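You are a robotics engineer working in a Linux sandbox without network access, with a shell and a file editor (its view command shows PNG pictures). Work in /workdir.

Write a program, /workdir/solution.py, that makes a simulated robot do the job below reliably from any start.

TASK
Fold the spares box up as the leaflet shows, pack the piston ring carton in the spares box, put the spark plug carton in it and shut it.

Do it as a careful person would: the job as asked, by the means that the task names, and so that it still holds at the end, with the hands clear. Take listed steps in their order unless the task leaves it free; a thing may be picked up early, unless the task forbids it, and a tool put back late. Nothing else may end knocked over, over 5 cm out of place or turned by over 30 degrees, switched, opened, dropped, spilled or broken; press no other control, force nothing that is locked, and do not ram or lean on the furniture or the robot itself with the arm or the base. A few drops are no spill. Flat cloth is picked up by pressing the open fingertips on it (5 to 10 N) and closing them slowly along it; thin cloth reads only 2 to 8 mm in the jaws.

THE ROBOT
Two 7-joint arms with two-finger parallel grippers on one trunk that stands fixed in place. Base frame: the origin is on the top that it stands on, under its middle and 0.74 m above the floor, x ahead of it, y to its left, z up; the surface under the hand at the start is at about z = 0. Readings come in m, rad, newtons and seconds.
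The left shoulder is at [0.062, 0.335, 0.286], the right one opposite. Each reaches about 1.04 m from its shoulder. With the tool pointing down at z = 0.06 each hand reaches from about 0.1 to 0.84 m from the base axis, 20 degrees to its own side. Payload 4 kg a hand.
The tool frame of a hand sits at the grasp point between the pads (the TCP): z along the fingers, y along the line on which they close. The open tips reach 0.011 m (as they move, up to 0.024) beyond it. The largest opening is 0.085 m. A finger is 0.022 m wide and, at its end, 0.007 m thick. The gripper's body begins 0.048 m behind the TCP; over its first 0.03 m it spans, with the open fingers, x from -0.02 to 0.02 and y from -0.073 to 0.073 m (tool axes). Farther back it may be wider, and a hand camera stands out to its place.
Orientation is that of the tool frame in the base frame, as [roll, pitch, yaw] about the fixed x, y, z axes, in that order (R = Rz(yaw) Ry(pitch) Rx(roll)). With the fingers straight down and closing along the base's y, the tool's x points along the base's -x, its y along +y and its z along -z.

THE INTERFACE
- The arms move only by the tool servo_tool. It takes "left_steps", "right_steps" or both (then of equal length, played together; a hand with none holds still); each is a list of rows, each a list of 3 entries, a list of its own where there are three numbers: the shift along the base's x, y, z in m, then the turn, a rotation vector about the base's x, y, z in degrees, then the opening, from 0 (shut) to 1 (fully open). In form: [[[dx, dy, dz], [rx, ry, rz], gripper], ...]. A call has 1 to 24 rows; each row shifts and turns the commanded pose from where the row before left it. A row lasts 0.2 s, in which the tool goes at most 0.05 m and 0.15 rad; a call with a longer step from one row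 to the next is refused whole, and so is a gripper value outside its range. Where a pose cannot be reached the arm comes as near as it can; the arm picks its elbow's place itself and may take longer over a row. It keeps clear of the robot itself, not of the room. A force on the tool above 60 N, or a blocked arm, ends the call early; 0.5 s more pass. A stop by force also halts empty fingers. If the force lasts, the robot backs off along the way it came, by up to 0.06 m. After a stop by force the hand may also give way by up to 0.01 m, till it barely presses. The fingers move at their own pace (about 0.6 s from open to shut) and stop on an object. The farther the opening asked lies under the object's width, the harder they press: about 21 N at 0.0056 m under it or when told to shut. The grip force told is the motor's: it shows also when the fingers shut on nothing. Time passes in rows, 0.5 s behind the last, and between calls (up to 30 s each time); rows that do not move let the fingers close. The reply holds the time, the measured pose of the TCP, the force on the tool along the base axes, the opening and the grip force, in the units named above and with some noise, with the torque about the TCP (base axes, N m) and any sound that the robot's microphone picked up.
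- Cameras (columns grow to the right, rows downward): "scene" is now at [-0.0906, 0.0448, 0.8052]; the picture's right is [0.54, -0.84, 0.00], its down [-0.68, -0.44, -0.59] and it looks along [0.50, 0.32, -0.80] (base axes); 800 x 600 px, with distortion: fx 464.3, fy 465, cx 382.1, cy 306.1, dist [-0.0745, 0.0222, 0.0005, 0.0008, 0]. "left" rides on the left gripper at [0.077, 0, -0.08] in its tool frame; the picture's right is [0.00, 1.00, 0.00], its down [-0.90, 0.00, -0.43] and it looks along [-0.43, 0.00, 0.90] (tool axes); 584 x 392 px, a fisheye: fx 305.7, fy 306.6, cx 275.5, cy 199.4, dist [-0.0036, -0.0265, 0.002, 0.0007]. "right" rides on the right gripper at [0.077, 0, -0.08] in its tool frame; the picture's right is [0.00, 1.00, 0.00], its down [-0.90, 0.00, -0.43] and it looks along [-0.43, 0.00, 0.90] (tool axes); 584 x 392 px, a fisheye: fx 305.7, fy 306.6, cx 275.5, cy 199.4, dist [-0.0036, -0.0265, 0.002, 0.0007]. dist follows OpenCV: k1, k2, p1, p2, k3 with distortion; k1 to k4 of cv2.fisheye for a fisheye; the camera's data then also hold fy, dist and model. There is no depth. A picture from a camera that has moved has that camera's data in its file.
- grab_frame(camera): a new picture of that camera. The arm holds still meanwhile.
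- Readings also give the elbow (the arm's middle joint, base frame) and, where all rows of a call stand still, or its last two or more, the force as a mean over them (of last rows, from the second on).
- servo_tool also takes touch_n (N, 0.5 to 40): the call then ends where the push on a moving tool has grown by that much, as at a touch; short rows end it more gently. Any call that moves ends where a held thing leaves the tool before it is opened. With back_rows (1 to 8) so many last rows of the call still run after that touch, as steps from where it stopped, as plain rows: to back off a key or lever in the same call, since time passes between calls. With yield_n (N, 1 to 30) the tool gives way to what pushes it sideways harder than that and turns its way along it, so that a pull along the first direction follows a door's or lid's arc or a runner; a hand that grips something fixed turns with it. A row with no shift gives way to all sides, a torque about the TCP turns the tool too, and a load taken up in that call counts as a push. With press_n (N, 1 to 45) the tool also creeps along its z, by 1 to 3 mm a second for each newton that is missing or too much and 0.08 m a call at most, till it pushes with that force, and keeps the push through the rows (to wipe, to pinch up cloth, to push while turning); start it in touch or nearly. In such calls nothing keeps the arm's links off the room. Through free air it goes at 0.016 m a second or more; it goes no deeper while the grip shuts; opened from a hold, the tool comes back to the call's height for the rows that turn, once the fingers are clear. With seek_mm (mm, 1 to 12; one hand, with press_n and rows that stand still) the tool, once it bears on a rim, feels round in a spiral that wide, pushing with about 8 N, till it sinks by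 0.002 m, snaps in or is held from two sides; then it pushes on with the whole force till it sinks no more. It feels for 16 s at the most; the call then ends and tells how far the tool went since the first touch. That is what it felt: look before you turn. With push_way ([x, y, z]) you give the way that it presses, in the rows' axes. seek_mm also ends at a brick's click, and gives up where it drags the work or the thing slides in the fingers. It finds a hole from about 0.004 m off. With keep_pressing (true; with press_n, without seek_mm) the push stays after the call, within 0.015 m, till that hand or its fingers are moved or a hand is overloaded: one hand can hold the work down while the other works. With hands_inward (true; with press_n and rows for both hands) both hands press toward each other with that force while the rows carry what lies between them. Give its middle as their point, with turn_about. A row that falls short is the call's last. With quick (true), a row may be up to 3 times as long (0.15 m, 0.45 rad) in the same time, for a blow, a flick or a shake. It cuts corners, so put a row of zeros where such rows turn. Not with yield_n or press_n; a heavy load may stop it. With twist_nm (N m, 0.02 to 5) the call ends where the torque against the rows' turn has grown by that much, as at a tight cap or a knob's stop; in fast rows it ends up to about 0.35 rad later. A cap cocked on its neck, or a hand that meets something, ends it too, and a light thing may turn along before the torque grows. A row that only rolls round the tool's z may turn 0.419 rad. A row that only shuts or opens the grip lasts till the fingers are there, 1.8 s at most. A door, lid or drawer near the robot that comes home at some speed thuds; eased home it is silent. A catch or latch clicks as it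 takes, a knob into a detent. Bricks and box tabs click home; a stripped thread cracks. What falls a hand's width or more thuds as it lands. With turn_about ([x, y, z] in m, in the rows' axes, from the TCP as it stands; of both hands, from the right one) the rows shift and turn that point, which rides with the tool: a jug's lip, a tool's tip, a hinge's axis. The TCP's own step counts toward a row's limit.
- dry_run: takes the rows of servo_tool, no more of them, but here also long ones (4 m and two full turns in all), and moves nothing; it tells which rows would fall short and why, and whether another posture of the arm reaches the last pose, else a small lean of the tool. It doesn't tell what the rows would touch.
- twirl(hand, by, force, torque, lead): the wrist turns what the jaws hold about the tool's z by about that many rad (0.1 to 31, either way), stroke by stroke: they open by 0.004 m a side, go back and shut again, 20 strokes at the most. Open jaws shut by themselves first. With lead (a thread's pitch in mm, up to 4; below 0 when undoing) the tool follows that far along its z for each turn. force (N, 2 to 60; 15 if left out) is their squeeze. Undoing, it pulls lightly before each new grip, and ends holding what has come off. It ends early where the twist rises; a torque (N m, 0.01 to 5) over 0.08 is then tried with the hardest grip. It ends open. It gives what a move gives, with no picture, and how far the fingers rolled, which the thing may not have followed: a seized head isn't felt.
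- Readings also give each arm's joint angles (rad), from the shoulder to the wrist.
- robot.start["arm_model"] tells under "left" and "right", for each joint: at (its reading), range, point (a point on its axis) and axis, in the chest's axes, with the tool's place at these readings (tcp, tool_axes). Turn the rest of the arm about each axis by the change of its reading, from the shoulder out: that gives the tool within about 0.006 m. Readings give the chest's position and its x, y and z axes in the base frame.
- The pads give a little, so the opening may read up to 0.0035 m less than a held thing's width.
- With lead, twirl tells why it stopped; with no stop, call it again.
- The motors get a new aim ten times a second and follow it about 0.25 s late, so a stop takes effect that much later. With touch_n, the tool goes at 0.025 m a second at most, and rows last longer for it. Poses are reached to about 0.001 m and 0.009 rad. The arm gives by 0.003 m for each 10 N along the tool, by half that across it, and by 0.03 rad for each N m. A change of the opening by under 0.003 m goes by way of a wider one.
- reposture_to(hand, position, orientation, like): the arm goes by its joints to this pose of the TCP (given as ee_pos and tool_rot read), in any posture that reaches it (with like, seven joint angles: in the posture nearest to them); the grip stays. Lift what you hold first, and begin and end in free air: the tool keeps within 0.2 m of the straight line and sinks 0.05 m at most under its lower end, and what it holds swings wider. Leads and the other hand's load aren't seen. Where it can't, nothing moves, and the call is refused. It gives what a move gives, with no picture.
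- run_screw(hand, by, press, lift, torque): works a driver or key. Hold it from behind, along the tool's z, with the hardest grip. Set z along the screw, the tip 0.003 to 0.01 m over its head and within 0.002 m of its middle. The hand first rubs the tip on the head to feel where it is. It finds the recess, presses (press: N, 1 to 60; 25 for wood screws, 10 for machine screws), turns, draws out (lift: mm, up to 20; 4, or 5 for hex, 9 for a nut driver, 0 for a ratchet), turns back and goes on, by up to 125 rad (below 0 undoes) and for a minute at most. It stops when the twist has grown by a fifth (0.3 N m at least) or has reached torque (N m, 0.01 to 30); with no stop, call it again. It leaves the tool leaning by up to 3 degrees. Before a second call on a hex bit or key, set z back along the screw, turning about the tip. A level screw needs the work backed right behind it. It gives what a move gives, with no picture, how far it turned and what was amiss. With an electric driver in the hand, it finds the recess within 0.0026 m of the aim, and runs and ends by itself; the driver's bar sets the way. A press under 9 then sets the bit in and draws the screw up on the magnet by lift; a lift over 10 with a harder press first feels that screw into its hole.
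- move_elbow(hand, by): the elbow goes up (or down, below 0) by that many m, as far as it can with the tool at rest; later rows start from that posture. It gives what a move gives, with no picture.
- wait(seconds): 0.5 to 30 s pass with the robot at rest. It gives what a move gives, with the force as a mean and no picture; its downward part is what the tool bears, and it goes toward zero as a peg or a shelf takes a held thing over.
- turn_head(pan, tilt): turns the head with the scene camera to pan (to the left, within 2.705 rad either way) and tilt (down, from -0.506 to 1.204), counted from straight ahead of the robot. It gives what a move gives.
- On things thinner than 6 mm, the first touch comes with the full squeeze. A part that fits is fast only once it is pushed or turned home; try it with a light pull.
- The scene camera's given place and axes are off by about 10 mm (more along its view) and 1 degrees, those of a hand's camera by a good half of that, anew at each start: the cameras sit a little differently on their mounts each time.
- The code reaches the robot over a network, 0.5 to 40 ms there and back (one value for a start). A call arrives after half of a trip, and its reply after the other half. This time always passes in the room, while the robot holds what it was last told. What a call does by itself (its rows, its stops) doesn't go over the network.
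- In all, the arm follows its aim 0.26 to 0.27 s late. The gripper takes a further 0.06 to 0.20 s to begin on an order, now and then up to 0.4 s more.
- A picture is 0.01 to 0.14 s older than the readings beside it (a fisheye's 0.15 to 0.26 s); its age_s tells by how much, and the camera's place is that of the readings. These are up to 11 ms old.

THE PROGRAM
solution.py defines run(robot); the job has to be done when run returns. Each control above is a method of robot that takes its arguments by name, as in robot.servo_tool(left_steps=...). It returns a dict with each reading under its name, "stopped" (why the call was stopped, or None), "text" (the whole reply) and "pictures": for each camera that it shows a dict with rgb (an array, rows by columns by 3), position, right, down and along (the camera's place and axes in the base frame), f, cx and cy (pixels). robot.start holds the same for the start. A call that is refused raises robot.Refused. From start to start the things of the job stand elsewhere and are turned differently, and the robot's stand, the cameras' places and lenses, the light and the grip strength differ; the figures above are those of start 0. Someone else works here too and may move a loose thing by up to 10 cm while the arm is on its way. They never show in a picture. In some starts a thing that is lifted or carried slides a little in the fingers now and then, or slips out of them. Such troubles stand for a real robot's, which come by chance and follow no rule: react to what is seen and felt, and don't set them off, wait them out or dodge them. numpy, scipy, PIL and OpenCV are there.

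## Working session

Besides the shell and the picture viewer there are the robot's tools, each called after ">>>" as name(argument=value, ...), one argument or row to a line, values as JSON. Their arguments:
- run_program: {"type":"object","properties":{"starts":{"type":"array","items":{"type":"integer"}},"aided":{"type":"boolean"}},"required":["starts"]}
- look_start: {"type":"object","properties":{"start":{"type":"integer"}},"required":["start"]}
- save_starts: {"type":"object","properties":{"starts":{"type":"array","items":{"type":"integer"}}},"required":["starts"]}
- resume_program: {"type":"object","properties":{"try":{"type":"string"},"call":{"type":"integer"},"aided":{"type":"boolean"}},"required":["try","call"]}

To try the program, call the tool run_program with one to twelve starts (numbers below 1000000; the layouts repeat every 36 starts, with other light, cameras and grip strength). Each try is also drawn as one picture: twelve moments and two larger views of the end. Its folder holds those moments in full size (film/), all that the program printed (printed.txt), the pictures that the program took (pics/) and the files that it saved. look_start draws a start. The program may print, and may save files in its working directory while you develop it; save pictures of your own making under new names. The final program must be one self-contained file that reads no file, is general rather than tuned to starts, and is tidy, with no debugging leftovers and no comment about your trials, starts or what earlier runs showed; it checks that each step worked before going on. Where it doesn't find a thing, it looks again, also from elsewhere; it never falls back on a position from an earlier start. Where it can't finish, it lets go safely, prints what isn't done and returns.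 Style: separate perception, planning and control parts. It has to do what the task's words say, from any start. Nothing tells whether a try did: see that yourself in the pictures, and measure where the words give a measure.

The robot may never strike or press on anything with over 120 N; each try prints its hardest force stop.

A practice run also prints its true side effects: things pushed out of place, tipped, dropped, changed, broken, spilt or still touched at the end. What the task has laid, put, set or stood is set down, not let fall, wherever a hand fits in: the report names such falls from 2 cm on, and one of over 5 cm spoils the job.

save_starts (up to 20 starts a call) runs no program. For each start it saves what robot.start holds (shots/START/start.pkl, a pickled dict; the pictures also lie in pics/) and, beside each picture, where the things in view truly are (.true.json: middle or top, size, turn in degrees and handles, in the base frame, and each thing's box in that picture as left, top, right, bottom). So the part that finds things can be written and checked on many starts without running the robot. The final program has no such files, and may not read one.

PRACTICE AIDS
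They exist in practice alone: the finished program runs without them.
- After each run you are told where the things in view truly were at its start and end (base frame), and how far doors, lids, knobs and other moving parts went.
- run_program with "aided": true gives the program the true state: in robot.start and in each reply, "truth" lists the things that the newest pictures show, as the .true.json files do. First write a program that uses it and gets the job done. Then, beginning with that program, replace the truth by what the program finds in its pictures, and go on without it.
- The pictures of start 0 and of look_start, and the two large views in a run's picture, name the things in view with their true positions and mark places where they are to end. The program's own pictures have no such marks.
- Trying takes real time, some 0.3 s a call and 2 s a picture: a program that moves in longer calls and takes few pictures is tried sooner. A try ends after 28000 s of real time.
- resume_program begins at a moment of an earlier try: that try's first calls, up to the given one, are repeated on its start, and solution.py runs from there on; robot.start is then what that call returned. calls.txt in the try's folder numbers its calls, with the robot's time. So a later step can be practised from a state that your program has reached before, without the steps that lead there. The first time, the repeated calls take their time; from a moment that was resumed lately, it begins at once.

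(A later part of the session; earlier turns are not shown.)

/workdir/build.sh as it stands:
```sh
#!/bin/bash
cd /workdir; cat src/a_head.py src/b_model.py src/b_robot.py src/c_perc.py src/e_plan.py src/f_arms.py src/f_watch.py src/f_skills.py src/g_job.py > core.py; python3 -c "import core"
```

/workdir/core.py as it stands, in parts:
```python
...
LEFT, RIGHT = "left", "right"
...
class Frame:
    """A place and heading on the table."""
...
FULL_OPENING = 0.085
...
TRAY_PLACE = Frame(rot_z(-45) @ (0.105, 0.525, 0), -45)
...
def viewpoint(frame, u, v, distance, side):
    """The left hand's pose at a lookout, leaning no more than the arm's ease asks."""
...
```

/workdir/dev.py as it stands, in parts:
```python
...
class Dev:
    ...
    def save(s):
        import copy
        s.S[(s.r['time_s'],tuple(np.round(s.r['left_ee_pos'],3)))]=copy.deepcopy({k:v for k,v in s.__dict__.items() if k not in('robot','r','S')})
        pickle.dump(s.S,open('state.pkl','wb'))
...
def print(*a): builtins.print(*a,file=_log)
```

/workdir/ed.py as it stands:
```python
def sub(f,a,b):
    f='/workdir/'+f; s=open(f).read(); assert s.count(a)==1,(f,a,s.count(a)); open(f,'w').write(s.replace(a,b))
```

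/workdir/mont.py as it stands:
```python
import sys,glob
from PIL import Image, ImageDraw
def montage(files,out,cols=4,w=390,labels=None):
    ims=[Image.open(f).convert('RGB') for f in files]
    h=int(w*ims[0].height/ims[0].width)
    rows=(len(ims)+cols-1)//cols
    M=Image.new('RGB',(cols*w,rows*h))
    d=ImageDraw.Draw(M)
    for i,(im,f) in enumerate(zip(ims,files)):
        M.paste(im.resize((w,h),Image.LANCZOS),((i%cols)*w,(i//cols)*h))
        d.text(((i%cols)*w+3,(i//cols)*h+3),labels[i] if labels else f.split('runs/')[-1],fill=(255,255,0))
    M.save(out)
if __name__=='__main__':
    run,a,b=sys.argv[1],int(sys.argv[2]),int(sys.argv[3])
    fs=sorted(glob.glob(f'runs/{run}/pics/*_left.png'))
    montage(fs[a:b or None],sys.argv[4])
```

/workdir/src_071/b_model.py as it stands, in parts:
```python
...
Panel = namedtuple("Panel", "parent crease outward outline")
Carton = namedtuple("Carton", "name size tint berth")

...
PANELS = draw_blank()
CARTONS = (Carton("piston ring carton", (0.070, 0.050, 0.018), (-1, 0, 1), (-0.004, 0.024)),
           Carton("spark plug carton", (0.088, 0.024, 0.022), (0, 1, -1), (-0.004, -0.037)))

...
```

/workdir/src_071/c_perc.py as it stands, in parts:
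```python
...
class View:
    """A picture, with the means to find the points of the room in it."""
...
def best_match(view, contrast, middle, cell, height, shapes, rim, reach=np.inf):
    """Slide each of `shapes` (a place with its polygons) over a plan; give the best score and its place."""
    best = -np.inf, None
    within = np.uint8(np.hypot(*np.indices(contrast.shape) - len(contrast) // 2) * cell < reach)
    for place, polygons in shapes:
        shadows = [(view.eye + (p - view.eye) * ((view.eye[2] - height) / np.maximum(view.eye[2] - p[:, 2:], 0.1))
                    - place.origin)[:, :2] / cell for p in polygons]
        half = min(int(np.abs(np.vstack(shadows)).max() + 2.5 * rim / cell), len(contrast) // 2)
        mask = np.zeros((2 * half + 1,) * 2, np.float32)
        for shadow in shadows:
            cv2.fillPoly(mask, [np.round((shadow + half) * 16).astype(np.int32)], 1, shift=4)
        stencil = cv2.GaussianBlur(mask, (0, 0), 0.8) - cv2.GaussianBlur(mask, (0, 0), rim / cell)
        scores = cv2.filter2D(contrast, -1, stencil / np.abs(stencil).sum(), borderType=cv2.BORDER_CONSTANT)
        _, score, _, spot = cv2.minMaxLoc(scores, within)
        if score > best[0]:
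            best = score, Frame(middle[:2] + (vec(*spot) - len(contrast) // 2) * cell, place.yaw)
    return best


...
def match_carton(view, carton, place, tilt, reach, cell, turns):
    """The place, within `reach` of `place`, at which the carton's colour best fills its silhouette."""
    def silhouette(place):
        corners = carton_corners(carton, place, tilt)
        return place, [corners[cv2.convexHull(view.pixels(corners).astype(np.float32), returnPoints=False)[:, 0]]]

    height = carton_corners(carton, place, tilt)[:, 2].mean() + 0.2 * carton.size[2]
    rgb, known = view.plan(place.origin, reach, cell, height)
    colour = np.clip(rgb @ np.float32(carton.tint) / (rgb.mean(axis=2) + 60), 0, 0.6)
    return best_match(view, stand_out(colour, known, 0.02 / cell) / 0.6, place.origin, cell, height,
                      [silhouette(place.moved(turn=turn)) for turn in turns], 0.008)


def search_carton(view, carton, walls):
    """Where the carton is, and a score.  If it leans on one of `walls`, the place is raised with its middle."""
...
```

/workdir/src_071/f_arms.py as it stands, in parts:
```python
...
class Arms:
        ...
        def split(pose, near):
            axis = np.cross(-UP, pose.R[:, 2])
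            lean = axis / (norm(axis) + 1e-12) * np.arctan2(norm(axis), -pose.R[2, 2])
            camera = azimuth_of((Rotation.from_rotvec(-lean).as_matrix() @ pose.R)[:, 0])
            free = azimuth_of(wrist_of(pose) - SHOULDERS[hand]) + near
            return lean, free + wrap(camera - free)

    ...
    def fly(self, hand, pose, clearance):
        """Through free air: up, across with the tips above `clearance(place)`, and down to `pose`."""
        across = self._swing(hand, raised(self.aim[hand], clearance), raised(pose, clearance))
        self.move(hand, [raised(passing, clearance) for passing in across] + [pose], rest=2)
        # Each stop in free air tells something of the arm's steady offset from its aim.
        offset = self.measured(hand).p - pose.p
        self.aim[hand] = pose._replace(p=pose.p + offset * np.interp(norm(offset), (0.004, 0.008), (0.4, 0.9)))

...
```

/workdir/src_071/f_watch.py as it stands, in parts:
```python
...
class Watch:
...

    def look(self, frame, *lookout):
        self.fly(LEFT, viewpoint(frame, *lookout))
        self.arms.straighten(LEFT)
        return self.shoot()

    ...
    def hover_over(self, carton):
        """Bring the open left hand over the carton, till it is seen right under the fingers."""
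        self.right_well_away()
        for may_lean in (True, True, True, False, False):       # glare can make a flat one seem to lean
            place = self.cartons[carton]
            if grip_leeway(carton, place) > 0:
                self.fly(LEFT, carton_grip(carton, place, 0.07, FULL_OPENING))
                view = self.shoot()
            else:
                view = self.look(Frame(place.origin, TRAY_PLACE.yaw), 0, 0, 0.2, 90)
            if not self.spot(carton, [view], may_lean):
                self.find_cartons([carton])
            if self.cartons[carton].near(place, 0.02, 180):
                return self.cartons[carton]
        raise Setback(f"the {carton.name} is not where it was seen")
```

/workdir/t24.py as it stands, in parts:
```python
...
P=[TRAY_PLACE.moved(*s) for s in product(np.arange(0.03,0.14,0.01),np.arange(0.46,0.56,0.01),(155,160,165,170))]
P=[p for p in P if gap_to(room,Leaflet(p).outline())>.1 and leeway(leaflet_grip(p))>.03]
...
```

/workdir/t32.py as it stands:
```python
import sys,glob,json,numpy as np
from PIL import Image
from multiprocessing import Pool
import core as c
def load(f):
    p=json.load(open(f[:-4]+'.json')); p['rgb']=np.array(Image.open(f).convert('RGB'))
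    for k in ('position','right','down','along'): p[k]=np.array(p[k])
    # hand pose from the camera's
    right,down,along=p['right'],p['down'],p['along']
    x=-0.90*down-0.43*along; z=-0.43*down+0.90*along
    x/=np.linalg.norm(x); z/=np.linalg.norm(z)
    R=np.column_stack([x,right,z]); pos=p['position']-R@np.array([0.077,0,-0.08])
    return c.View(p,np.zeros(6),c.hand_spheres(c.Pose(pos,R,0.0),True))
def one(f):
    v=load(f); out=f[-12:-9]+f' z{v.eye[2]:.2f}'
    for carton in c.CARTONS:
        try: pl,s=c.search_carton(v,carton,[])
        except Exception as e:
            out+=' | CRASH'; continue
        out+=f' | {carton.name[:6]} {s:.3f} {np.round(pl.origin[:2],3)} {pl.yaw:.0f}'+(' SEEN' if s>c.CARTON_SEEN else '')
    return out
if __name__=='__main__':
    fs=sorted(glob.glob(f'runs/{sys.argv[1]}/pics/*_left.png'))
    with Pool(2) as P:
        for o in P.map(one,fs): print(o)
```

```bash
cd /workdir; python3 - <<'E'
from ed import sub
sub('src/b_model.py','"name size tint berth")','"name size tints berth")')
sub('src/b_model.py','''CARTONS = (Carton("piston ring carton", (0.070, 0.050, 0.018), (-1, 0, 1), (-0.004, 0.024)),
           Carton("spark plug carton", (0.088, 0.024, 0.022), (0, 1, -1), (-0.004, -0.037)))''',
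'''# A carton's tints weigh red, green and blue; its colour is high in both: blue, or yellow.
CARTONS = (Carton("piston ring carton", (0.070, 0.050, 0.018), ((-1, 0, 1), (0, -3, 3)), (-0.004, 0.024)),
           Carton("spark plug carton", (0.088, 0.024, 0.022), ((0, 1, -1), (1, 0, -1)), (-0.004, -0.037)))''')
sub('src/c_perc.py','colour = np.clip(rgb @ np.float32(carton.tint) / (rgb.mean(axis=2) + 60), 0, 0.6)',
 'colour = np.clip((rgb @ np.float32(carton.tints).T).min(axis=2) / (rgb.mean(axis=2) + 60), 0, 0.6)')
sub('src/c_perc.py','''        scores = cv2.filter2D(contrast, -1, stencil / np.abs(stencil).sum(), borderType=cv2.BORDER_CONSTANT)''',
'''        scores = cv2.filter2D(contrast, -1, stencil / (np.abs(stencil).sum() + 1e-6), borderType=cv2.BORDER_CONSTANT)''')
E
./build.sh; cat > t33.py <<'E'
import sys,glob,pickle,numpy as np
from multiprocessing import Pool
import core as new, core_071 as old
def one(f):
    d=pickle.load(open(f,'rb'))
    if d['hand']!='left' or not set(d['stack'])&{'inspect','hover_over','look_over_table','find_cartons'}: return []
    out=[]
    for k in range(2):
        row=[f,k,d['stack'][-1]]
        for c in (old,new):
            carton=c.CARTONS[k]; v=c.View(d['pic'],d['mount'],d['spheres'])
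            pl,s=c.search_carton(v,carton,[])
            t=d['T'].get(carton.name)
            row+=[s,np.hypot(*(pl.origin[:2]-t['centre'][:2])) if t else 9,pl.origin[:2].round(3)]
        out.append(row)
    return out
if __name__=='__main__':
    fs=sorted(sum((glob.glob(f'runs/{r}_*/v*pkl') for r in sys.argv[1:]),[]))
    with Pool(2) as P: R=sum(P.map(one,fs,8),[])
    pickle.dump(R,open('/tmp/t33.pkl','wb')); print(len(R))
E
time OMP_NUM_THREADS=1 python3 t33.py 066 068 069 2>&1 | tail -3
```

```text
1494
real	6m1.003s
user	11m33.398s
sys	0m14.709s
```

```bash
cd /workdir; cat > t34.py <<'E'
import pickle,numpy as np
R=pickle.load(open('/tmp/t33.pkl','rb'))
for k in range(2):
    A=[r for r in R if r[1]==k]
    for name,i in (('old',3),('new',6)):
        s=np.array([r[i] for r in A]); e=np.array([r[i+1] for r in A]); hov=np.array([r[2]=='hover_over' for r in A])
        print(k,name,'true seen',((e<.04)&(s>.07)).sum(),'false>.07',((e>.04)&(s>.07)).sum(),'false>.05',((e>.04)&(s>.05)).sum(),
              'hover pct',np.percentile(s[hov&(e<.04)],[0,5,50]).round(3),'hover err',np.percentile(e[hov&(e<.04)],[50,95,100]).round(4))
    for r in sorted([r for r in A if r[7]>.04 and r[6]>.05],key=lambda r:-r[6])[:12]: print('   ',r[0],r[2],round(r[3],3),r[5],'->',round(r[6],3),round(r[7],3),r[8])
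    d=np.array([r[6]-r[3] for r in A if r[4]<.04 and r[3]>.07]); print('  change',np.percentile(d,[0,1,5,50,100]).round(3))
E
python3 t34.py; python3 t32.py 071_start1120 2>&1 | egrep "^(180|188|231|448|451)"
```

```text
0 old true seen 502 false>.07 12 false>.05 19 hover pct [0.015 0.082 0.232] hover err [0.0016 0.007  0.0251]
0 new true seen 502 false>.07 12 false>.05 19 hover pct [0.015 0.082 0.232] hover err [0.0016 0.0073 0.0251]
    runs/068_start184/v416_left.pkl hover_over 0.109 [-0.186  0.594] -> 0.109 0.799 [-0.186  0.594]
    runs/068_start184/v425_left.pkl hover_over 0.108 [-0.186  0.595] -> 0.108 0.799 [-0.186  0.595]
    runs/068_start184/v407_left.pkl hover_over 0.101 [-0.187  0.591] -> 0.101 0.798 [-0.187  0.591]
    runs/068_start220/v417_left.pkl hover_over 0.096 [-0.185  0.603] -> 0.096 0.801 [-0.185  0.603]
    runs/068_start220/v401_left.pkl hover_over 0.095 [-0.185  0.604] -> 0.095 0.802 [-0.185  0.604]
    runs/068_start220/v409_left.pkl hover_over 0.095 [-0.185  0.603] -> 0.095 0.802 [-0.185  0.603]
    runs/069_start22/v321_left.pkl hover_over 0.087 [0.491 0.285] -> 0.087 0.056 [0.491 0.284]
    runs/066_start4/v430_left.pkl hover_over 0.079 [-0.187  0.606] -> 0.079 0.798 [-0.187  0.606]
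    runs/066_start4/v438_left.pkl hover_over 0.075 [-0.188  0.607] -> 0.075 0.799 [-0.188  0.607]
    runs/066_start4/v422_left.pkl hover_over 0.073 [-0.187  0.602] -> 0.073 0.796 [-0.187  0.602]
    runs/066_start112/v386_left.pkl hover_over 0.071 [-0.183  0.6  ] -> 0.071 0.796 [-0.183  0.6  ]
    runs/068_start256/v391_left.pkl hover_over 0.07 [-0.187  0.595] -> 0.07 0.798 [-0.187  0.595]
  change [-0.001 -0.    -0.     0.     0.001]
1 old true seen 451 false>.07 4 false>.05 52 hover pct [0.046 0.084 0.232] hover err [0.0016 0.0025 0.0032]
1 new true seen 451 false>.07 0 false>.05 42 hover pct [0.046 0.084 0.232] hover err [0.0016 0.0025 0.0032]
    runs/068_start33/v015_left.pkl look_over_table 0.063 [0.767 0.006] -> 0.063 0.281 [0.767 0.006]
    runs/069_start1/v021_left.pkl hover_over 0.06 [0.769 0.033] -> 0.06 0.296 [0.769 0.033]
    runs/068_start33/v019_left.pkl look_over_table 0.06 [0.767 0.007] -> 0.06 0.28 [0.767 0.007]
    runs/069_start7/v035_left.pkl look_over_table 0.06 [0.766 0.005] -> 0.06 0.306 [0.766 0.005]
    runs/068_start33/v037_left.pkl look_over_table 0.06 [0.763 0.011] -> 0.06 0.274 [0.763 0.011]
    runs/069_start7/v016_left.pkl look_over_table 0.06 [0.766 0.004] -> 0.06 0.307 [0.766 0.004]
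    runs/069_start7/v020_left.pkl look_over_table 0.059 [0.768 0.005] -> 0.059 0.308 [0.768 0.005]
    runs/069_start7/v054_left.pkl look_over_table 0.058 [0.763 0.01 ] -> 0.058 0.301 [0.763 0.01 ]
    runs/069_start11/v031_left.pkl inspect 0.058 [0.605 0.078] -> 0.058 0.043 [0.605 0.078]
    runs/068_start220/v403_left.pkl look_over_table 0.056 [0.591 0.223] -> 0.056 0.547 [0.591 0.223]
    runs/069_start16/v053_left.pkl inspect 0.055 [0.174 0.129] -> 0.055 0.463 [0.174 0.129]
    runs/069_start16/v030_left.pkl inspect 0.055 [0.172 0.129] -> 0.055 0.465 [0.172 0.129]
  change [-0.001 -0.    -0.     0.     0.   ]
180 z0.29 | piston 0.104 [0.726 0.027] 135 SEEN | spark  0.037 [0.589 0.274] 130
188 z0.29 | piston 0.106 [0.726 0.028] 135 SEEN | spark  0.039 [0.635 0.281] 122
231 z0.09 | piston 0.000 [-0.076 -0.228] -6 | spark  0.037 [0.508 0.328] 135
448 z0.32 | piston 0.285 [0.525 0.248] 135 SEEN | spark  0.142 [0.051 0.241] 158 SEEN
451 z0.25 | piston 0.000 [ 0.363 -0.558] -6 | spark  0.041 [ 1.022 -0.347] 294
```

```bash
cd /workdir; cat > t35.py <<'E'
import pickle,numpy as np
R=pickle.load(open('/tmp/t33.pkl','rb'))
out={0:[],1:[]}
for r in R:
    if r[2]!='hover_over': continue
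    d=pickle.load(open(r[0],'rb'))
    if ['piston','spark'][r[1]] in d['stage'] or np.hypot(*(np.array(d['reading']['left_ee_pos'][:2])-r[8]))<0.03:
        out[r[1]].append((round(r[6],3),round(r[7],3),r[0][5:],round(d['reading']['left_ee_pos'][2],2)))
for k in out:
    print(k,len(out[k])); [print('  ',*x) for x in sorted(out[k])[:9]]
for k in (0,1):
    s=np.array([r[6] for r in R if r[1]==k and r[7]<.04 and r[2]!='hover_over']); print(k,np.histogram(s,[0,.05,.06,.07,.08,.09,.1,.12,.15,.2,1])[0])
    s=np.array([r[6] for r in R if r[1]==k and r[7]>.04 and r[2]!='hover_over']); print(k,np.histogram(s,[0,.05,.06,.07,.08,.09,.1,.12,.15,.2,1])[0])
E
python3 t35.py
```

```text
Traceback (most recent call last):
  File "/workdir/t35.py", line 7, in <module>
    if ['piston','spark'][r[1]] in d['stage'] or np.hypot(*(np.array(d['reading']['left_ee_pos'][:2])-r[8]))<0.03:
                                                                     ~~~~~~~~~~~~^^^^^^^^^^^^^^^
KeyError: 'left_ee_pos'
```

```bash
cd /workdir; sed -i "s/d=pickle.load(open(r\[0\],'rb'))/d=pickle.load(open(r[0],'rb')); d['reading']['left_ee_pos']=d['spheres'][[0,6],:3].mean(axis=0)/" t35.py; python3 t35.py
```

```text
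0 53
   0.115 0.004 069_start3/v278_left.pkl 0.08
   0.163 0.001 069_start1/v021_left.pkl 0.08
   0.182 0.002 069_start11/v280_left.pkl 0.08
   0.19 0.001 068_start220/v055_left.pkl 0.08
   0.195 0.002 069_start7/v022_left.pkl 0.08
   0.198 0.001 069_start7/v039_left.pkl 0.08
   0.207 0.002 069_start13/v261_left.pkl 0.08
   0.21 0.002 068_start148/v053_left.pkl 0.08
   0.217 0.003 069_start5/v265_left.pkl 0.08
1 57
   0.04 0.244 068_start220/v409_left.pkl 0.18
   0.04 0.245 068_start220/v401_left.pkl 0.18
   0.041 0.246 068_start220/v417_left.pkl 0.18
   0.041 0.272 066_start4/v438_left.pkl 0.18
   0.042 0.272 066_start4/v422_left.pkl 0.18
   0.042 0.272 066_start4/v430_left.pkl 0.18
   0.042 0.272 068_start148/v379_left.pkl 0.18
   0.043 0.273 068_start184/v425_left.pkl 0.18
   0.044 0.269 066_start112/v386_left.pkl 0.18
0 [ 13   2   9   8  24  15  36  35 107 209]
0 [173   4   0   0   0   0   0   0   0   0]
1 [  8   0   5   7   5   7   6  34 152 168]
1 [204  35   4   0   0   0   0   0   0   0]
```

```bash
cd /workdir; python3 - <<'E'
import pickle,glob
from PIL import Image
from mont import montage
fs=[f for f in sorted(glob.glob('runs/068_start220/v*_left.pkl')) if 398<=int(f.split('/v')[1][:3])<=445]
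o=[];l=[]
for f in fs:
    d=pickle.load(open(f,'rb')); g='/tmp/'+f.split('/')[-1][:-4]+'.png'; Image.fromarray(d['pic']['rgb']).save(g); o.append(g); l.append(f[-13:-9]+' '+'/'.join(d['stack'][-2:]))
montage(o[:16],'/tmp/m.png',labels=l)
E
grep -n "CARTON\|SETBACK" runs/068_start220/log.txt | tail -32 | cut -c1-150
```

```text
71:  CARTON piston 0.19 off 1 -0d 
138:  CARTON piston 0.09 off 23 -5d 
147:  CARTON piston 0.22 off 3 -3d 
150:  CARTON piston 0.24 off 3 -1d 
189:  CARTON spark  0.07 off 968 24d 
453:  CARTON piston 0.24 off 2 0d 
469:  CARTON spark  0.04 off 245 15d 
478:  CARTON spark  0.04 off 244 15d 
487:  CARTON spark  0.04 off 246 15d 
509:  CARTON spark  0.17 off 1 0d 
```

View /tmp/m.png

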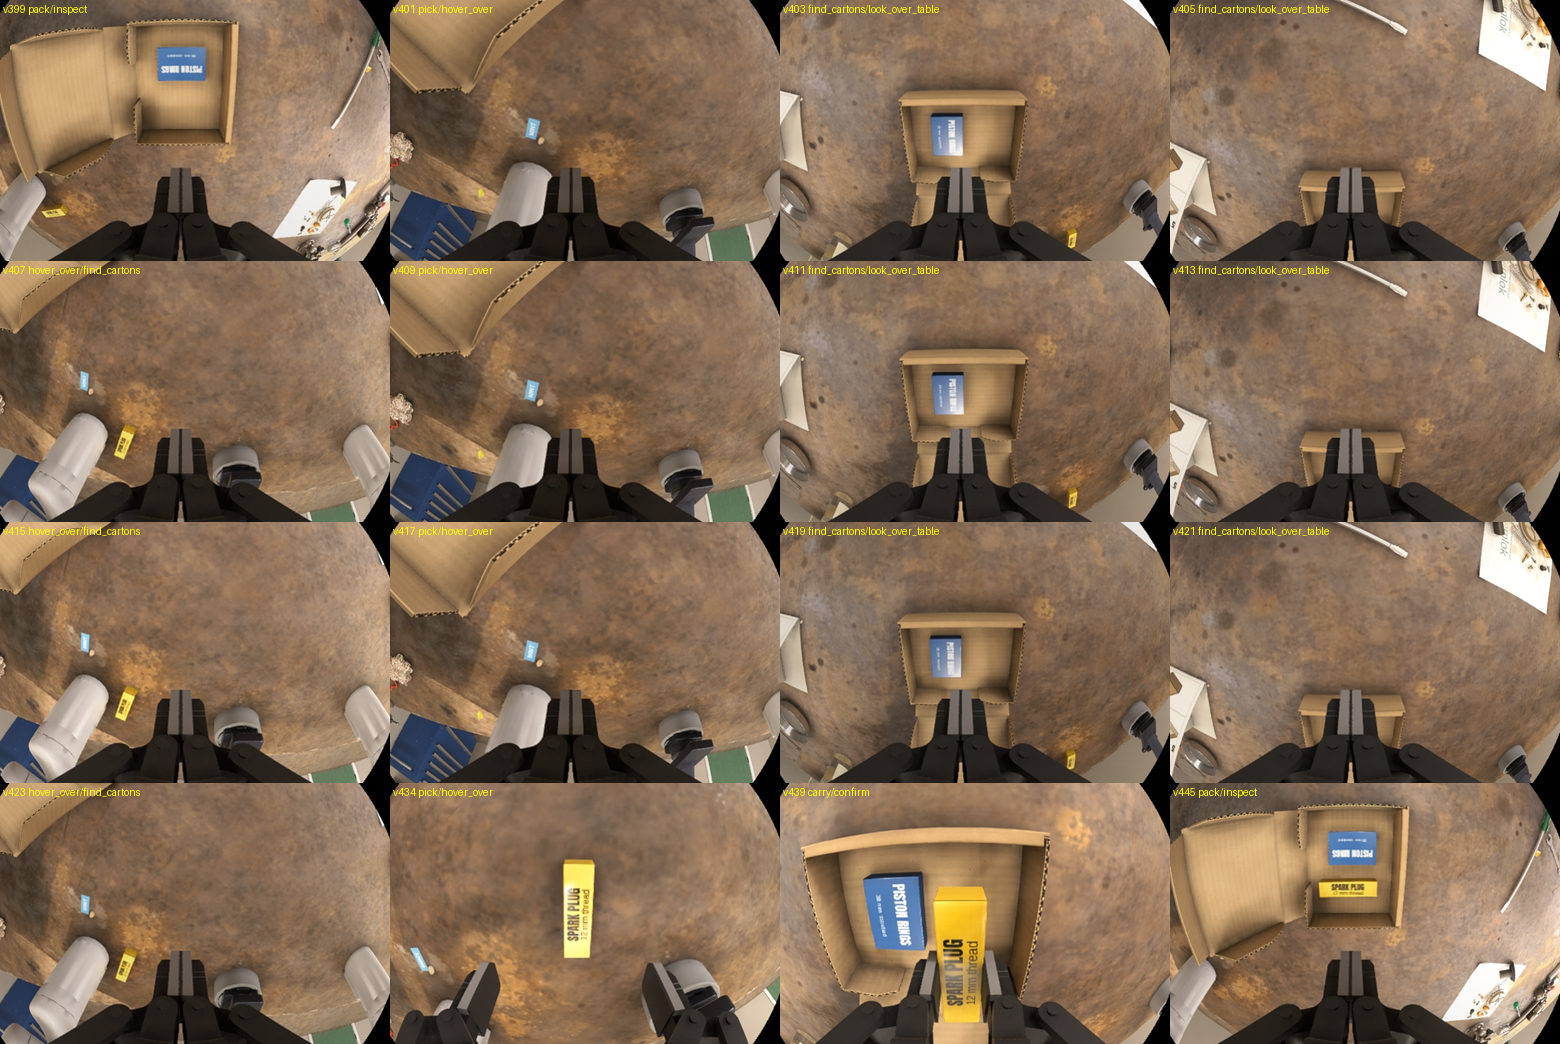

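```bash
cd /workdir; python3 - <<'E'
from ed import sub
sub('src/f_watch.py','''    def look(self, frame, *lookout):
        self.fly(LEFT, viewpoint(frame, *lookout))
''','''    def look(self, frame, *lookout, opening=0.0):
        self.fly(LEFT, viewpoint(frame, *lookout)._replace(opening=opening))
''')
sub('src/f_watch.py','''view = self.look(Frame(place.origin, TRAY_PLACE.yaw), 0, 0, 0.2, 90)''',
'''view = self.look(Frame(place.origin, TRAY_PLACE.yaw), 0, 0, 0.2, 90, opening=FULL_OPENING)''')
E
./build.sh; python3 lint.py; cp core.py solution.py
cat src/f_arms.py
```

```text
unused ['run']
undefined ['trouble']
1996 lines; long: 0
# ================================================================================ control: the arms

class Arms:
    """Moves the hands along paths of poses and keeps what they last felt and heard."""

    def __init__(self, robot):
        self.robot = robot
        self.reading = robot.start
        self.clicks = 0
        self.aim = {hand: self.measured(hand) for hand in SHOULDERS}

    def measured(self, hand):
        return Pose(np.array(self.reading[f"{hand}_ee_pos"], float),
                    Rotation.from_euler("xyz", self.reading[f"{hand}_tool_rot"]).as_matrix(),
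                    min(FULL_OPENING, max(0.0, self.reading[f"{hand}_width"])))

    def tip(self, hand):
        pose = self.measured(hand)
        return pose.p + pose.R[:, 2] * tip_reach(pose.opening)

    def force(self, hand):
        return np.array(self.reading.get(f"{hand}_mean force", self.reading[f"{hand}_force"]), float)

    def wait(self, seconds):
        self._take(self.robot.wait(seconds=seconds))

    def straighten(self, hand):
        """Stand the elbow up again; as the hand turns, it wanders toward the other arm."""
        if abs(self.reading[f"{hand}_joint angles"][2]) < 0.25:
            return
        pose = self.aim[hand]
        with suppress(self.robot.Refused):
            self._take(self.robot.reposture_to(
                hand=hand, position=pose.p.tolist(), orientation=Rotation.from_matrix(pose.R).as_euler("xyz").tolist(),
                like=upright_posture(hand, pose).tolist()))
            self.aim[hand] = self.measured(hand)._replace(opening=pose.opening)

    def _take(self, reading):
        self.reading = reading
        for heard in re.findall(r"heard:(.*)", reading["text"]):
            self.clicks += heard.count("click")

    def _rows(self, hand, path, step):
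        rows, last = [], self.aim[hand]
        for pose in path:
            turn = Rotation.from_matrix(pose.R @ last.R.T).magnitude()
            count = max(1, int(np.ceil(max(norm(pose.p - last.p) / step, turn / 0.13) - 1e-6)))
            rows += [blend(last, pose, (k + 1) / count) for k in range(count)]
            last = pose
        return rows

    def move(self, hand, path, step=0.04, rest=0, touch=None):
        """Follow `path` at `step` a row, then keep still for `rest` rows.

        With `touch` (N) the move ends at a contact, and tells whether there was one.
        """
        rows = self._rows(hand, path, step) + [path[-1]] * rest
        while rows:
            part, steps, last = rows[:24], [], self.aim[hand]
            for pose in part:
                turn = Rotation.from_matrix(pose.R @ last.R.T).as_rotvec(degrees=True)
                steps.append([(pose.p - last.p).tolist(), turn.tolist(),
                              float(np.clip(pose.opening / FULL_OPENING, 0, 1))])
                last = pose
            options = {"touch_n": touch} if touch else {}
            self._take(self.robot.servo_tool(**{f"{hand}_steps": steps}, **options))
            text, here = self.reading["text"], self.measured(hand)
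            if not self.reading["stopped"] and "short by" not in text:
                self.aim[hand], rows = last, rows[24:]
                continue
            row = re.search(r"stopped in row (\d+)", text)
            done = min(int(row.group(1)), len(part)) if row else len(part)
            self.aim[hand] = here._replace(opening=part[done - 1].opening)
            if "left the tool" in text:         # such a stop also takes the other hand's push away
                other = RIGHT if hand == LEFT else LEFT
                pushing = self.aim[other]
                self.aim[other] = self.measured(other)._replace(opening=pushing.opening)
                self.move(other, [pushing], step=0.005)
                rows = self._rows(hand, rows[done:], step)
            elif touch and "now lies on the row" in text:
                return True
            else:
                raise Setback(f"the {hand} hand was stopped or fell short")
        return False

    def shift(self, hand, by, **options):
        return self.move(hand, [self.aim[hand]._replace(p=self.aim[hand].p + by)], **options)

    def set_opening(self, hand, opening, rest=3):
        self.move(hand, [self.aim[hand]._replace(opening=opening)], rest=rest)

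    def _swing(self, hand, start, end):
        """Poses from `start` to `end` that never turn the camera's side through the shoulder."""
        def split(pose, near):
            axis = np.cross(-UP, pose.R[:, 2])
            lean = axis / (norm(axis) + 1e-12) * np.arctan2(norm(axis), -pose.R[2, 2])
            camera = azimuth_of((Rotation.from_rotvec(-lean).as_matrix() @ pose.R)[:, 0])
            free = azimuth_of(wrist_of(pose) - SHOULDERS[hand]) + near
            return lean, free + wrap(camera - free)

        twist = np.degrees(self.reading[f"{hand}_joint angles"][6])
        lean0, camera0 = split(start, -twist if hand == LEFT else twist)
        lean1, camera1 = split(end, 0)
        count = int(max(norm(end.p - start.p) / 0.035, abs(camera1 - camera0) / 30)) + 1
        return [blend(start, end, k)._replace(
            R=Rotation.from_rotvec(lean0 + (lean1 - lean0) * k).as_matrix()
            @ attitude(camera0 + (camera1 - camera0) * k)) for k in np.linspace(0, 1, count + 1)]

    def fly(self, hand, pose, clearance):
        """Through free air: up, across with the tips above `clearance(place)`, and down to `pose`."""
        across = self._swing(hand, raised(self.aim[hand], clearance), raised(pose, clearance))
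        self.move(hand, [raised(passing, clearance) for passing in across] + [pose], rest=2)
        # Each stop in free air tells something of the arm's steady offset from its aim.
        offset = self.measured(hand).p - pose.p
        self.aim[hand] = pose._replace(p=pose.p + offset * np.interp(norm(offset), (0.004, 0.008), (0.4, 0.9)))

    def lower(self, hand, pose):
        """Go down to `pose` slowly, feeling for anything that has come in the way."""
        if self.move(hand, [pose], step=0.005, rest=1, touch=6):
            raise Setback(f"something is in the {hand} hand's way")

    def withdraw(self):
        """Let go of the card and take both hands out of the work, the less loaded one first."""
        for hand in sorted(SHOULDERS, key=lambda hand: norm(self.force(hand))):
            with suppress(Setback):
                if self.measured(hand).opening > self.aim[hand].opening + 0.001:
                    self.set_opening(hand, self.measured(hand).opening + 0.015)
                along = self.aim[hand].R[:, 2]
                self.shift(hand, along * min(0, self.tip(hand)[2] - 0.19) / -along[2], step=0.015)

    def press(self, hand, newtons):
        """From just above the flat card, bear straight down on it."""
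        lowest = self.tip(hand)[2] + tip_corners(self.aim[hand].R)[:, 2].min()
        self.shift(hand, UP * (CARD - newtons / 4500 - lowest), step=0.005, rest=2)
        for _ in range(5):
            missing = UP * newtons - self.force(hand)
            if abs(missing[2]) < 3.5 and norm(missing[:2]) < 3.5:
                return
            self.shift(hand, -missing / (3000, 3000, 2200), step=0.005, rest=2)
        if self.force(hand)[2] < 0.6 * newtons:
            raise Setback("the box could not be held down")
```

>>> run_program(
  starts=[1192,1228,1264,1300,1129,1130,1132,1133,1137,1138,1143,1144],
)

```text
start 1192: the program ran to its end; ended at 1125 s after 466 calls; force stops 0; side effects: none; picture: runs/072_start1192/film.png
truly, at the start (base frame, m): spares box middle [0.061, -0.174, 0.002], turned 179.0 degrees; piston ring carton middle [0.118, 0.08, 0.009], turned 126.0 degrees; spares box inside top [0.061, -0.176, 0.003], turned 179.0 degrees; spark plug carton middle [0.044, 0.241, 0.011], turned -25.0 degrees; idle screw middle [0.433, -0.502, 0.079], turned to 180.0 degrees (shut 0.0, open 540.0); pilot jet middle [0.445, -0.465, 0.083], turned -70.0 degrees; float bowl middle [0.522, -0.646, 0.02], turned -48.0 degrees; throttle lever middle [0.42, -0.493, 0.047], turned to -0.0 degrees (shut 0.0, open 75.0); float pin middle [0.503, -0.574, 0.001], turned -37.0 degrees; choke knob middle [0.398, -0.468, 0.054], slid to 0.0 (shut 0.0, open 0.013); fallen leaf middle [0.434, -0.702, 0.001], turned -120.0 degrees; stripped carburettor middle [0.443, -0.458, 0.046], turned -70.0 degrees; jet needle middle [0.52, -0.539, 0.001], turned -44.0 degrees; fallen leaf middle [0.502, -0.739, 0.001], turned -95.0 degrees; short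 screwdriver middle [0.615, -0.563, 0.01], turned -90.0 degrees; ring spanner middle [0.62, -0.745, 0.009], turned -178.0 degrees
truly, at the end (base frame, m): spares box middle [0.583, 0.292, 0.002], turned 45.0 degrees; spares box inside top [0.582, 0.293, 0.003], turned 45.0 degrees; box leaflet middle [0.347, 0.037, 0.133], turned -99.0 degrees; idle screw middle [0.433, -0.502, 0.079], turned to 180.0 degrees (shut 0.0, open 540.0); stripped carburettor middle [0.443, -0.458, 0.046], turned -70.0 degrees; choke knob middle [0.398, -0.468, 0.054], slid to 0.0 (shut 0.0, open 0.013); twin float middle [0.504, -0.351, 0.009], turned -67.0 degrees; throttle lever middle [0.42, -0.493, 0.047], turned to -0.0 degrees (shut 0.0, open 75.0); diaphragm cover middle [0.564, -0.341, 0.009], turned -80.0 degrees; spares box left lid wing middle [0.523, 0.237, 0.034], turned to 90.8 degrees (shut 90.0, open 0.0); plunger nut middle [0.478, -0.314, 0.006], turned -125.0 degrees; spares box left side middle [0.522, 0.231, 0.027], turned to 89.3 degrees (shut 90.0, open 0.0); slide spring middle [0.559, -0.288, 0.008], turned 17.0 degrees; main jet middle [0.528, -0.269, 0.004], turned 4.0 degrees; printed wrapper middle [0.542, -0.287, 0.0], its own corners [[0.388, -0.261, 0.006], [0.511, -0.44, 0.0], [0.696, -0.313, 0.004], [0.573, -0.134, 0.007]], 100% lying open; fallen leaf middle [0.623, -0.337, 0.002], turned -115.0 degrees
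truly, parts that move: idle screw turns from 0 (shut) to 540 (open) degrees: 180 at the start, 180 to 180 on the way, 180 at the end; throttle lever turns from 0 (shut) to 75 (open) degrees: -0 at the start, -0 to -0 on the way, -0 at the end; choke knob slides from 0 (shut) to 13 (open) mm: 0 at the start, 0 to 0 on the way, 0 at the end; spares box left front ear turns from 90 (shut) to 0 (open) degrees: -0 at the start, -27.5 to 167.9 on the way, 89.6 at the end; spares box left back ear turns from 90 (shut) to 0 (open) degrees: 0 at the start, -27.4 to 168 on the way, 89.4 at the end; spares box left side turns from 90 (shut) to 0 (open) degrees: -0 at the start, -0 to 146 on the way, 89.3 at the end; spares box left lid wing turns from 90 (shut) to 0 (open) degrees: 0 at the start, 0 to 155 on the way, 90.8 at the end; spares box back wall turns from 90 (shut) to 0 (open) degrees: -0 at the start, -0.1 to 90.5 on the way, 87.5 at the end
The spares box is folded, packed and shut.

start 1228: the program ran to its end; ended at 1115 s after 460 calls; force stops 0; side effects: none; picture: runs/072_start1228/film.png
truly, at the start (base frame, m): spares box middle [0.061, -0.174, 0.002], turned 179.0 degrees; piston ring carton middle [0.118, 0.08, 0.009], turned 126.0 degrees; spares box inside top [0.061, -0.176, 0.003], turned 179.0 degrees; spark plug carton middle [0.044, 0.241, 0.011], turned -25.0 degrees; idle screw middle [0.433, -0.502, 0.079], turned to 180.0 degrees (shut 0.0, open 540.0); pilot jet middle [0.445, -0.465, 0.083], turned -70.0 degrees; throttle lever middle [0.42, -0.493, 0.047], turned to -0.0 degrees (shut 0.0, open 75.0); choke knob middle [0.398, -0.468, 0.054], slid to 0.0 (shut 0.0, open 0.013); stripped carburettor middle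 [0.443, -0.458, 0.046], turned -70.0 degrees; float bowl middle [0.522, -0.646, 0.02], turned -48.0 degrees; float pin middle [0.503, -0.574, 0.001], turned -37.0 degrees; jet needle middle [0.52, -0.539, 0.001], turned -44.0 degrees; short screwdriver middle [0.615, -0.563, 0.01], turned -90.0 degrees; fallen leaf middle [0.434, -0.702, 0.001], turned -120.0 degrees; fallen leaf middle [0.502, -0.738, 0.001], turned -95.0 degrees; red thread middle [0.666, -0.552, 0.011]
truly, at the end (base frame, m): spares box middle [0.596, 0.308, 0.002], turned 45.0 degrees; spares box inside top [0.594, 0.309, 0.003], turned 45.0 degrees; box leaflet middle [0.353, 0.04, 0.133], turned -101.0 degrees; idle screw middle [0.433, -0.502, 0.079], turned to 180.0 degrees (shut 0.0, open 540.0); stripped carburettor middle [0.443, -0.458, 0.046], turned -70.0 degrees; choke knob middle [0.398, -0.468, 0.054], slid to 0.0 (shut 0.0, open 0.013); twin float middle [0.504, -0.351, 0.009], turned -67.0 degrees; throttle lever middle [0.42, -0.493, 0.047], turned to -0.0 degrees (shut 0.0, open 75.0); diaphragm cover middle [0.564, -0.34, 0.009], turned -80.0 degrees; plunger nut middle [0.478, -0.314, 0.006], turned -125.0 degrees; spares box left lid wing middle [0.535, 0.253, 0.034], turned to 91.2 degrees (shut 90.0, open 0.0); slide spring middle [0.559, -0.288, 0.008], turned 17.0 degrees; spares box left side middle [0.534, 0.246, 0.027], turned to 89.3 degrees (shut 90.0, open 0.0); main jet middle [0.528, -0.269, 0.004], turned 4.0 degrees; printed wrapper middle [0.542, -0.287, 0.0], its own corners [[0.388, -0.261, 0.006], [0.511, -0.44, 0.0], [0.696, -0.313, 0.004], [0.573, -0.134, 0.007]], 100% lying open; fallen leaf middle [0.623, -0.337, 0.002], turned -115.0 degrees
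truly, parts that move: idle screw turns from 0 (shut) to 540 (open) degrees: 180 at the start, 180 to 180 on the way, 180 at the end; throttle lever turns from 0 (shut) to 75 (open) degrees: -0 at the start, -0 to -0 on the way, -0 at the end; choke knob slides from 0 (shut) to 13 (open) mm: 0 at the start, 0 to 0 on the way, 0 at the end; spares box left front ear turns from 90 (shut) to 0 (open) degrees: -0 at the start, -27.5 to 170.3 on the way, 89.6 at the end; spares box left side turns from 90 (shut) to 0 (open) degrees: -0 at the start, -0 to 146.1 on the way, 89.3 at the end; spares box left back ear turns from 90 (shut) to 0 (open) degrees: 0 at the start, -27.5 to 166.9 on the way, 89.4 at the end; spares box left lid wing turns from 90 (shut) to 0 (open) degrees: 0 at the start, 0 to 155.5 on the way, 91.2 at the end; spares box back wall turns from 90 (shut) to 0 (open) degrees: -0 at the start, -0.1 to 90.5 on the way, 87.5 at the end
The spares box is folded, packed and shut.

start 1264: the program ran to its end; ended at 1136 s after 468 calls; force stops 0; side effects: none; picture: runs/072_start1264/film.png
truly, at the start (base frame, m): spares box middle [0.061, -0.174, 0.002], turned 179.0 degrees; piston ring carton middle [0.118, 0.08, 0.009], turned 126.0 degrees; spares box inside top [0.061, -0.176, 0.003], turned 179.0 degrees; spark plug carton middle [0.044, 0.241, 0.011], turned -25.0 degrees; pilot jet middle [0.445, -0.465, 0.083], turned -70.0 degrees; idle screw middle [0.433, -0.502, 0.079], turned to 180.0 degrees (shut 0.0, open 540.0); throttle lever middle [0.42, -0.493, 0.047], turned to -0.0 degrees (shut 0.0, open 75.0); choke knob middle [0.398, -0.468, 0.054], slid to 0.0 (shut 0.0, open 0.013); stripped carburettor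 middle [0.443, -0.458, 0.046], turned -70.0 degrees; box leaflet middle [0.351, 0.041, 0.133], turned -101.0 degrees; jet needle middle [0.52, -0.539, 0.001], turned -44.0 degrees; float pin middle [0.503, -0.574, 0.001], turned -37.0 degrees; float bowl middle [0.522, -0.646, 0.02], turned -48.0 degrees; short screwdriver middle [0.615, -0.563, 0.01], turned -90.0 degrees; bowl screw middle [0.51, -0.387, 0.003], turned 9.0 degrees; twin float middle [0.504, -0.351, 0.009], turned -67.0 degrees
truly, at the end (base frame, m): spares box middle [0.595, 0.301, 0.002], turned 45.0 degrees; spares box inside top [0.594, 0.302, 0.003], turned 45.0 degrees; box leaflet middle [0.355, 0.041, 0.133], turned -101.0 degrees; idle screw middle [0.433, -0.502, 0.079], turned to 180.0 degrees (shut 0.0, open 540.0); stripped carburettor middle [0.443, -0.458, 0.046], turned -70.0 degrees; choke knob middle [0.398, -0.468, 0.054], slid to 0.0 (shut 0.0, open 0.013); twin float middle [0.504, -0.351, 0.009], turned -67.0 degrees; throttle lever middle [0.42, -0.493, 0.047], turned to -0.0 degrees (shut 0.0, open 75.0); diaphragm cover middle [0.564, -0.34, 0.009], turned -80.0 degrees; plunger nut middle [0.478, -0.314, 0.006], turned -125.0 degrees; spares box left lid wing middle [0.534, 0.246, 0.034], turned to 90.8 degrees (shut 90.0, open 0.0); slide spring middle [0.559, -0.288, 0.008], turned 17.0 degrees; spares box left side middle [0.533, 0.24, 0.027], turned to 89.2 degrees (shut 90.0, open 0.0); main jet middle [0.528, -0.269, 0.004], turned 4.0 degrees; printed wrapper middle [0.542, -0.287, 0.0], its own corners [[0.388, -0.261, 0.006], [0.511, -0.44, 0.0], [0.696, -0.313, 0.004], [0.573, -0.134, 0.007]], 100% lying open; fallen leaf middle [0.623, -0.337, 0.002], turned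 -115.0 degrees
truly, parts that move: idle screw turns from 0 (shut) to 540 (open) degrees: 180 at the start, 180 to 180 on the way, 180 at the end; throttle lever turns from 0 (shut) to 75 (open) degrees: -0 at the start, -0 to -0 on the way, -0 at the end; choke knob slides from 0 (shut) to 13 (open) mm: 0 at the start, 0 to 0 on the way, 0 at the end; spares box left front ear turns from 90 (shut) to 0 (open) degrees: -0 at the start, -26.7 to 164.9 on the way, 89.6 at the end; spares box left back ear turns from 90 (shut) to 0 (open) degrees: 0 at the start, -26.7 to 170.2 on the way, 89.4 at the end; spares box left side turns from 90 (shut) to 0 (open) degrees: -0 at the start, -0 to 145.8 on the way, 89.2 at the end; spares box left lid wing turns from 90 (shut) to 0 (open) degrees: 0 at the start, 0 to 154.8 on the way, 90.8 at the end; spares box back wall turns from 90 (shut) to 0 (open) degrees: -0 at the start, -0.1 to 90.5 on the way, 87.4 at the end
The spares box is folded, packed and shut.

start 1300: the program ran to its end; ended at 1156 s after 474 calls; force stops 0; side effects: none; picture: runs/072_start1300/film.png
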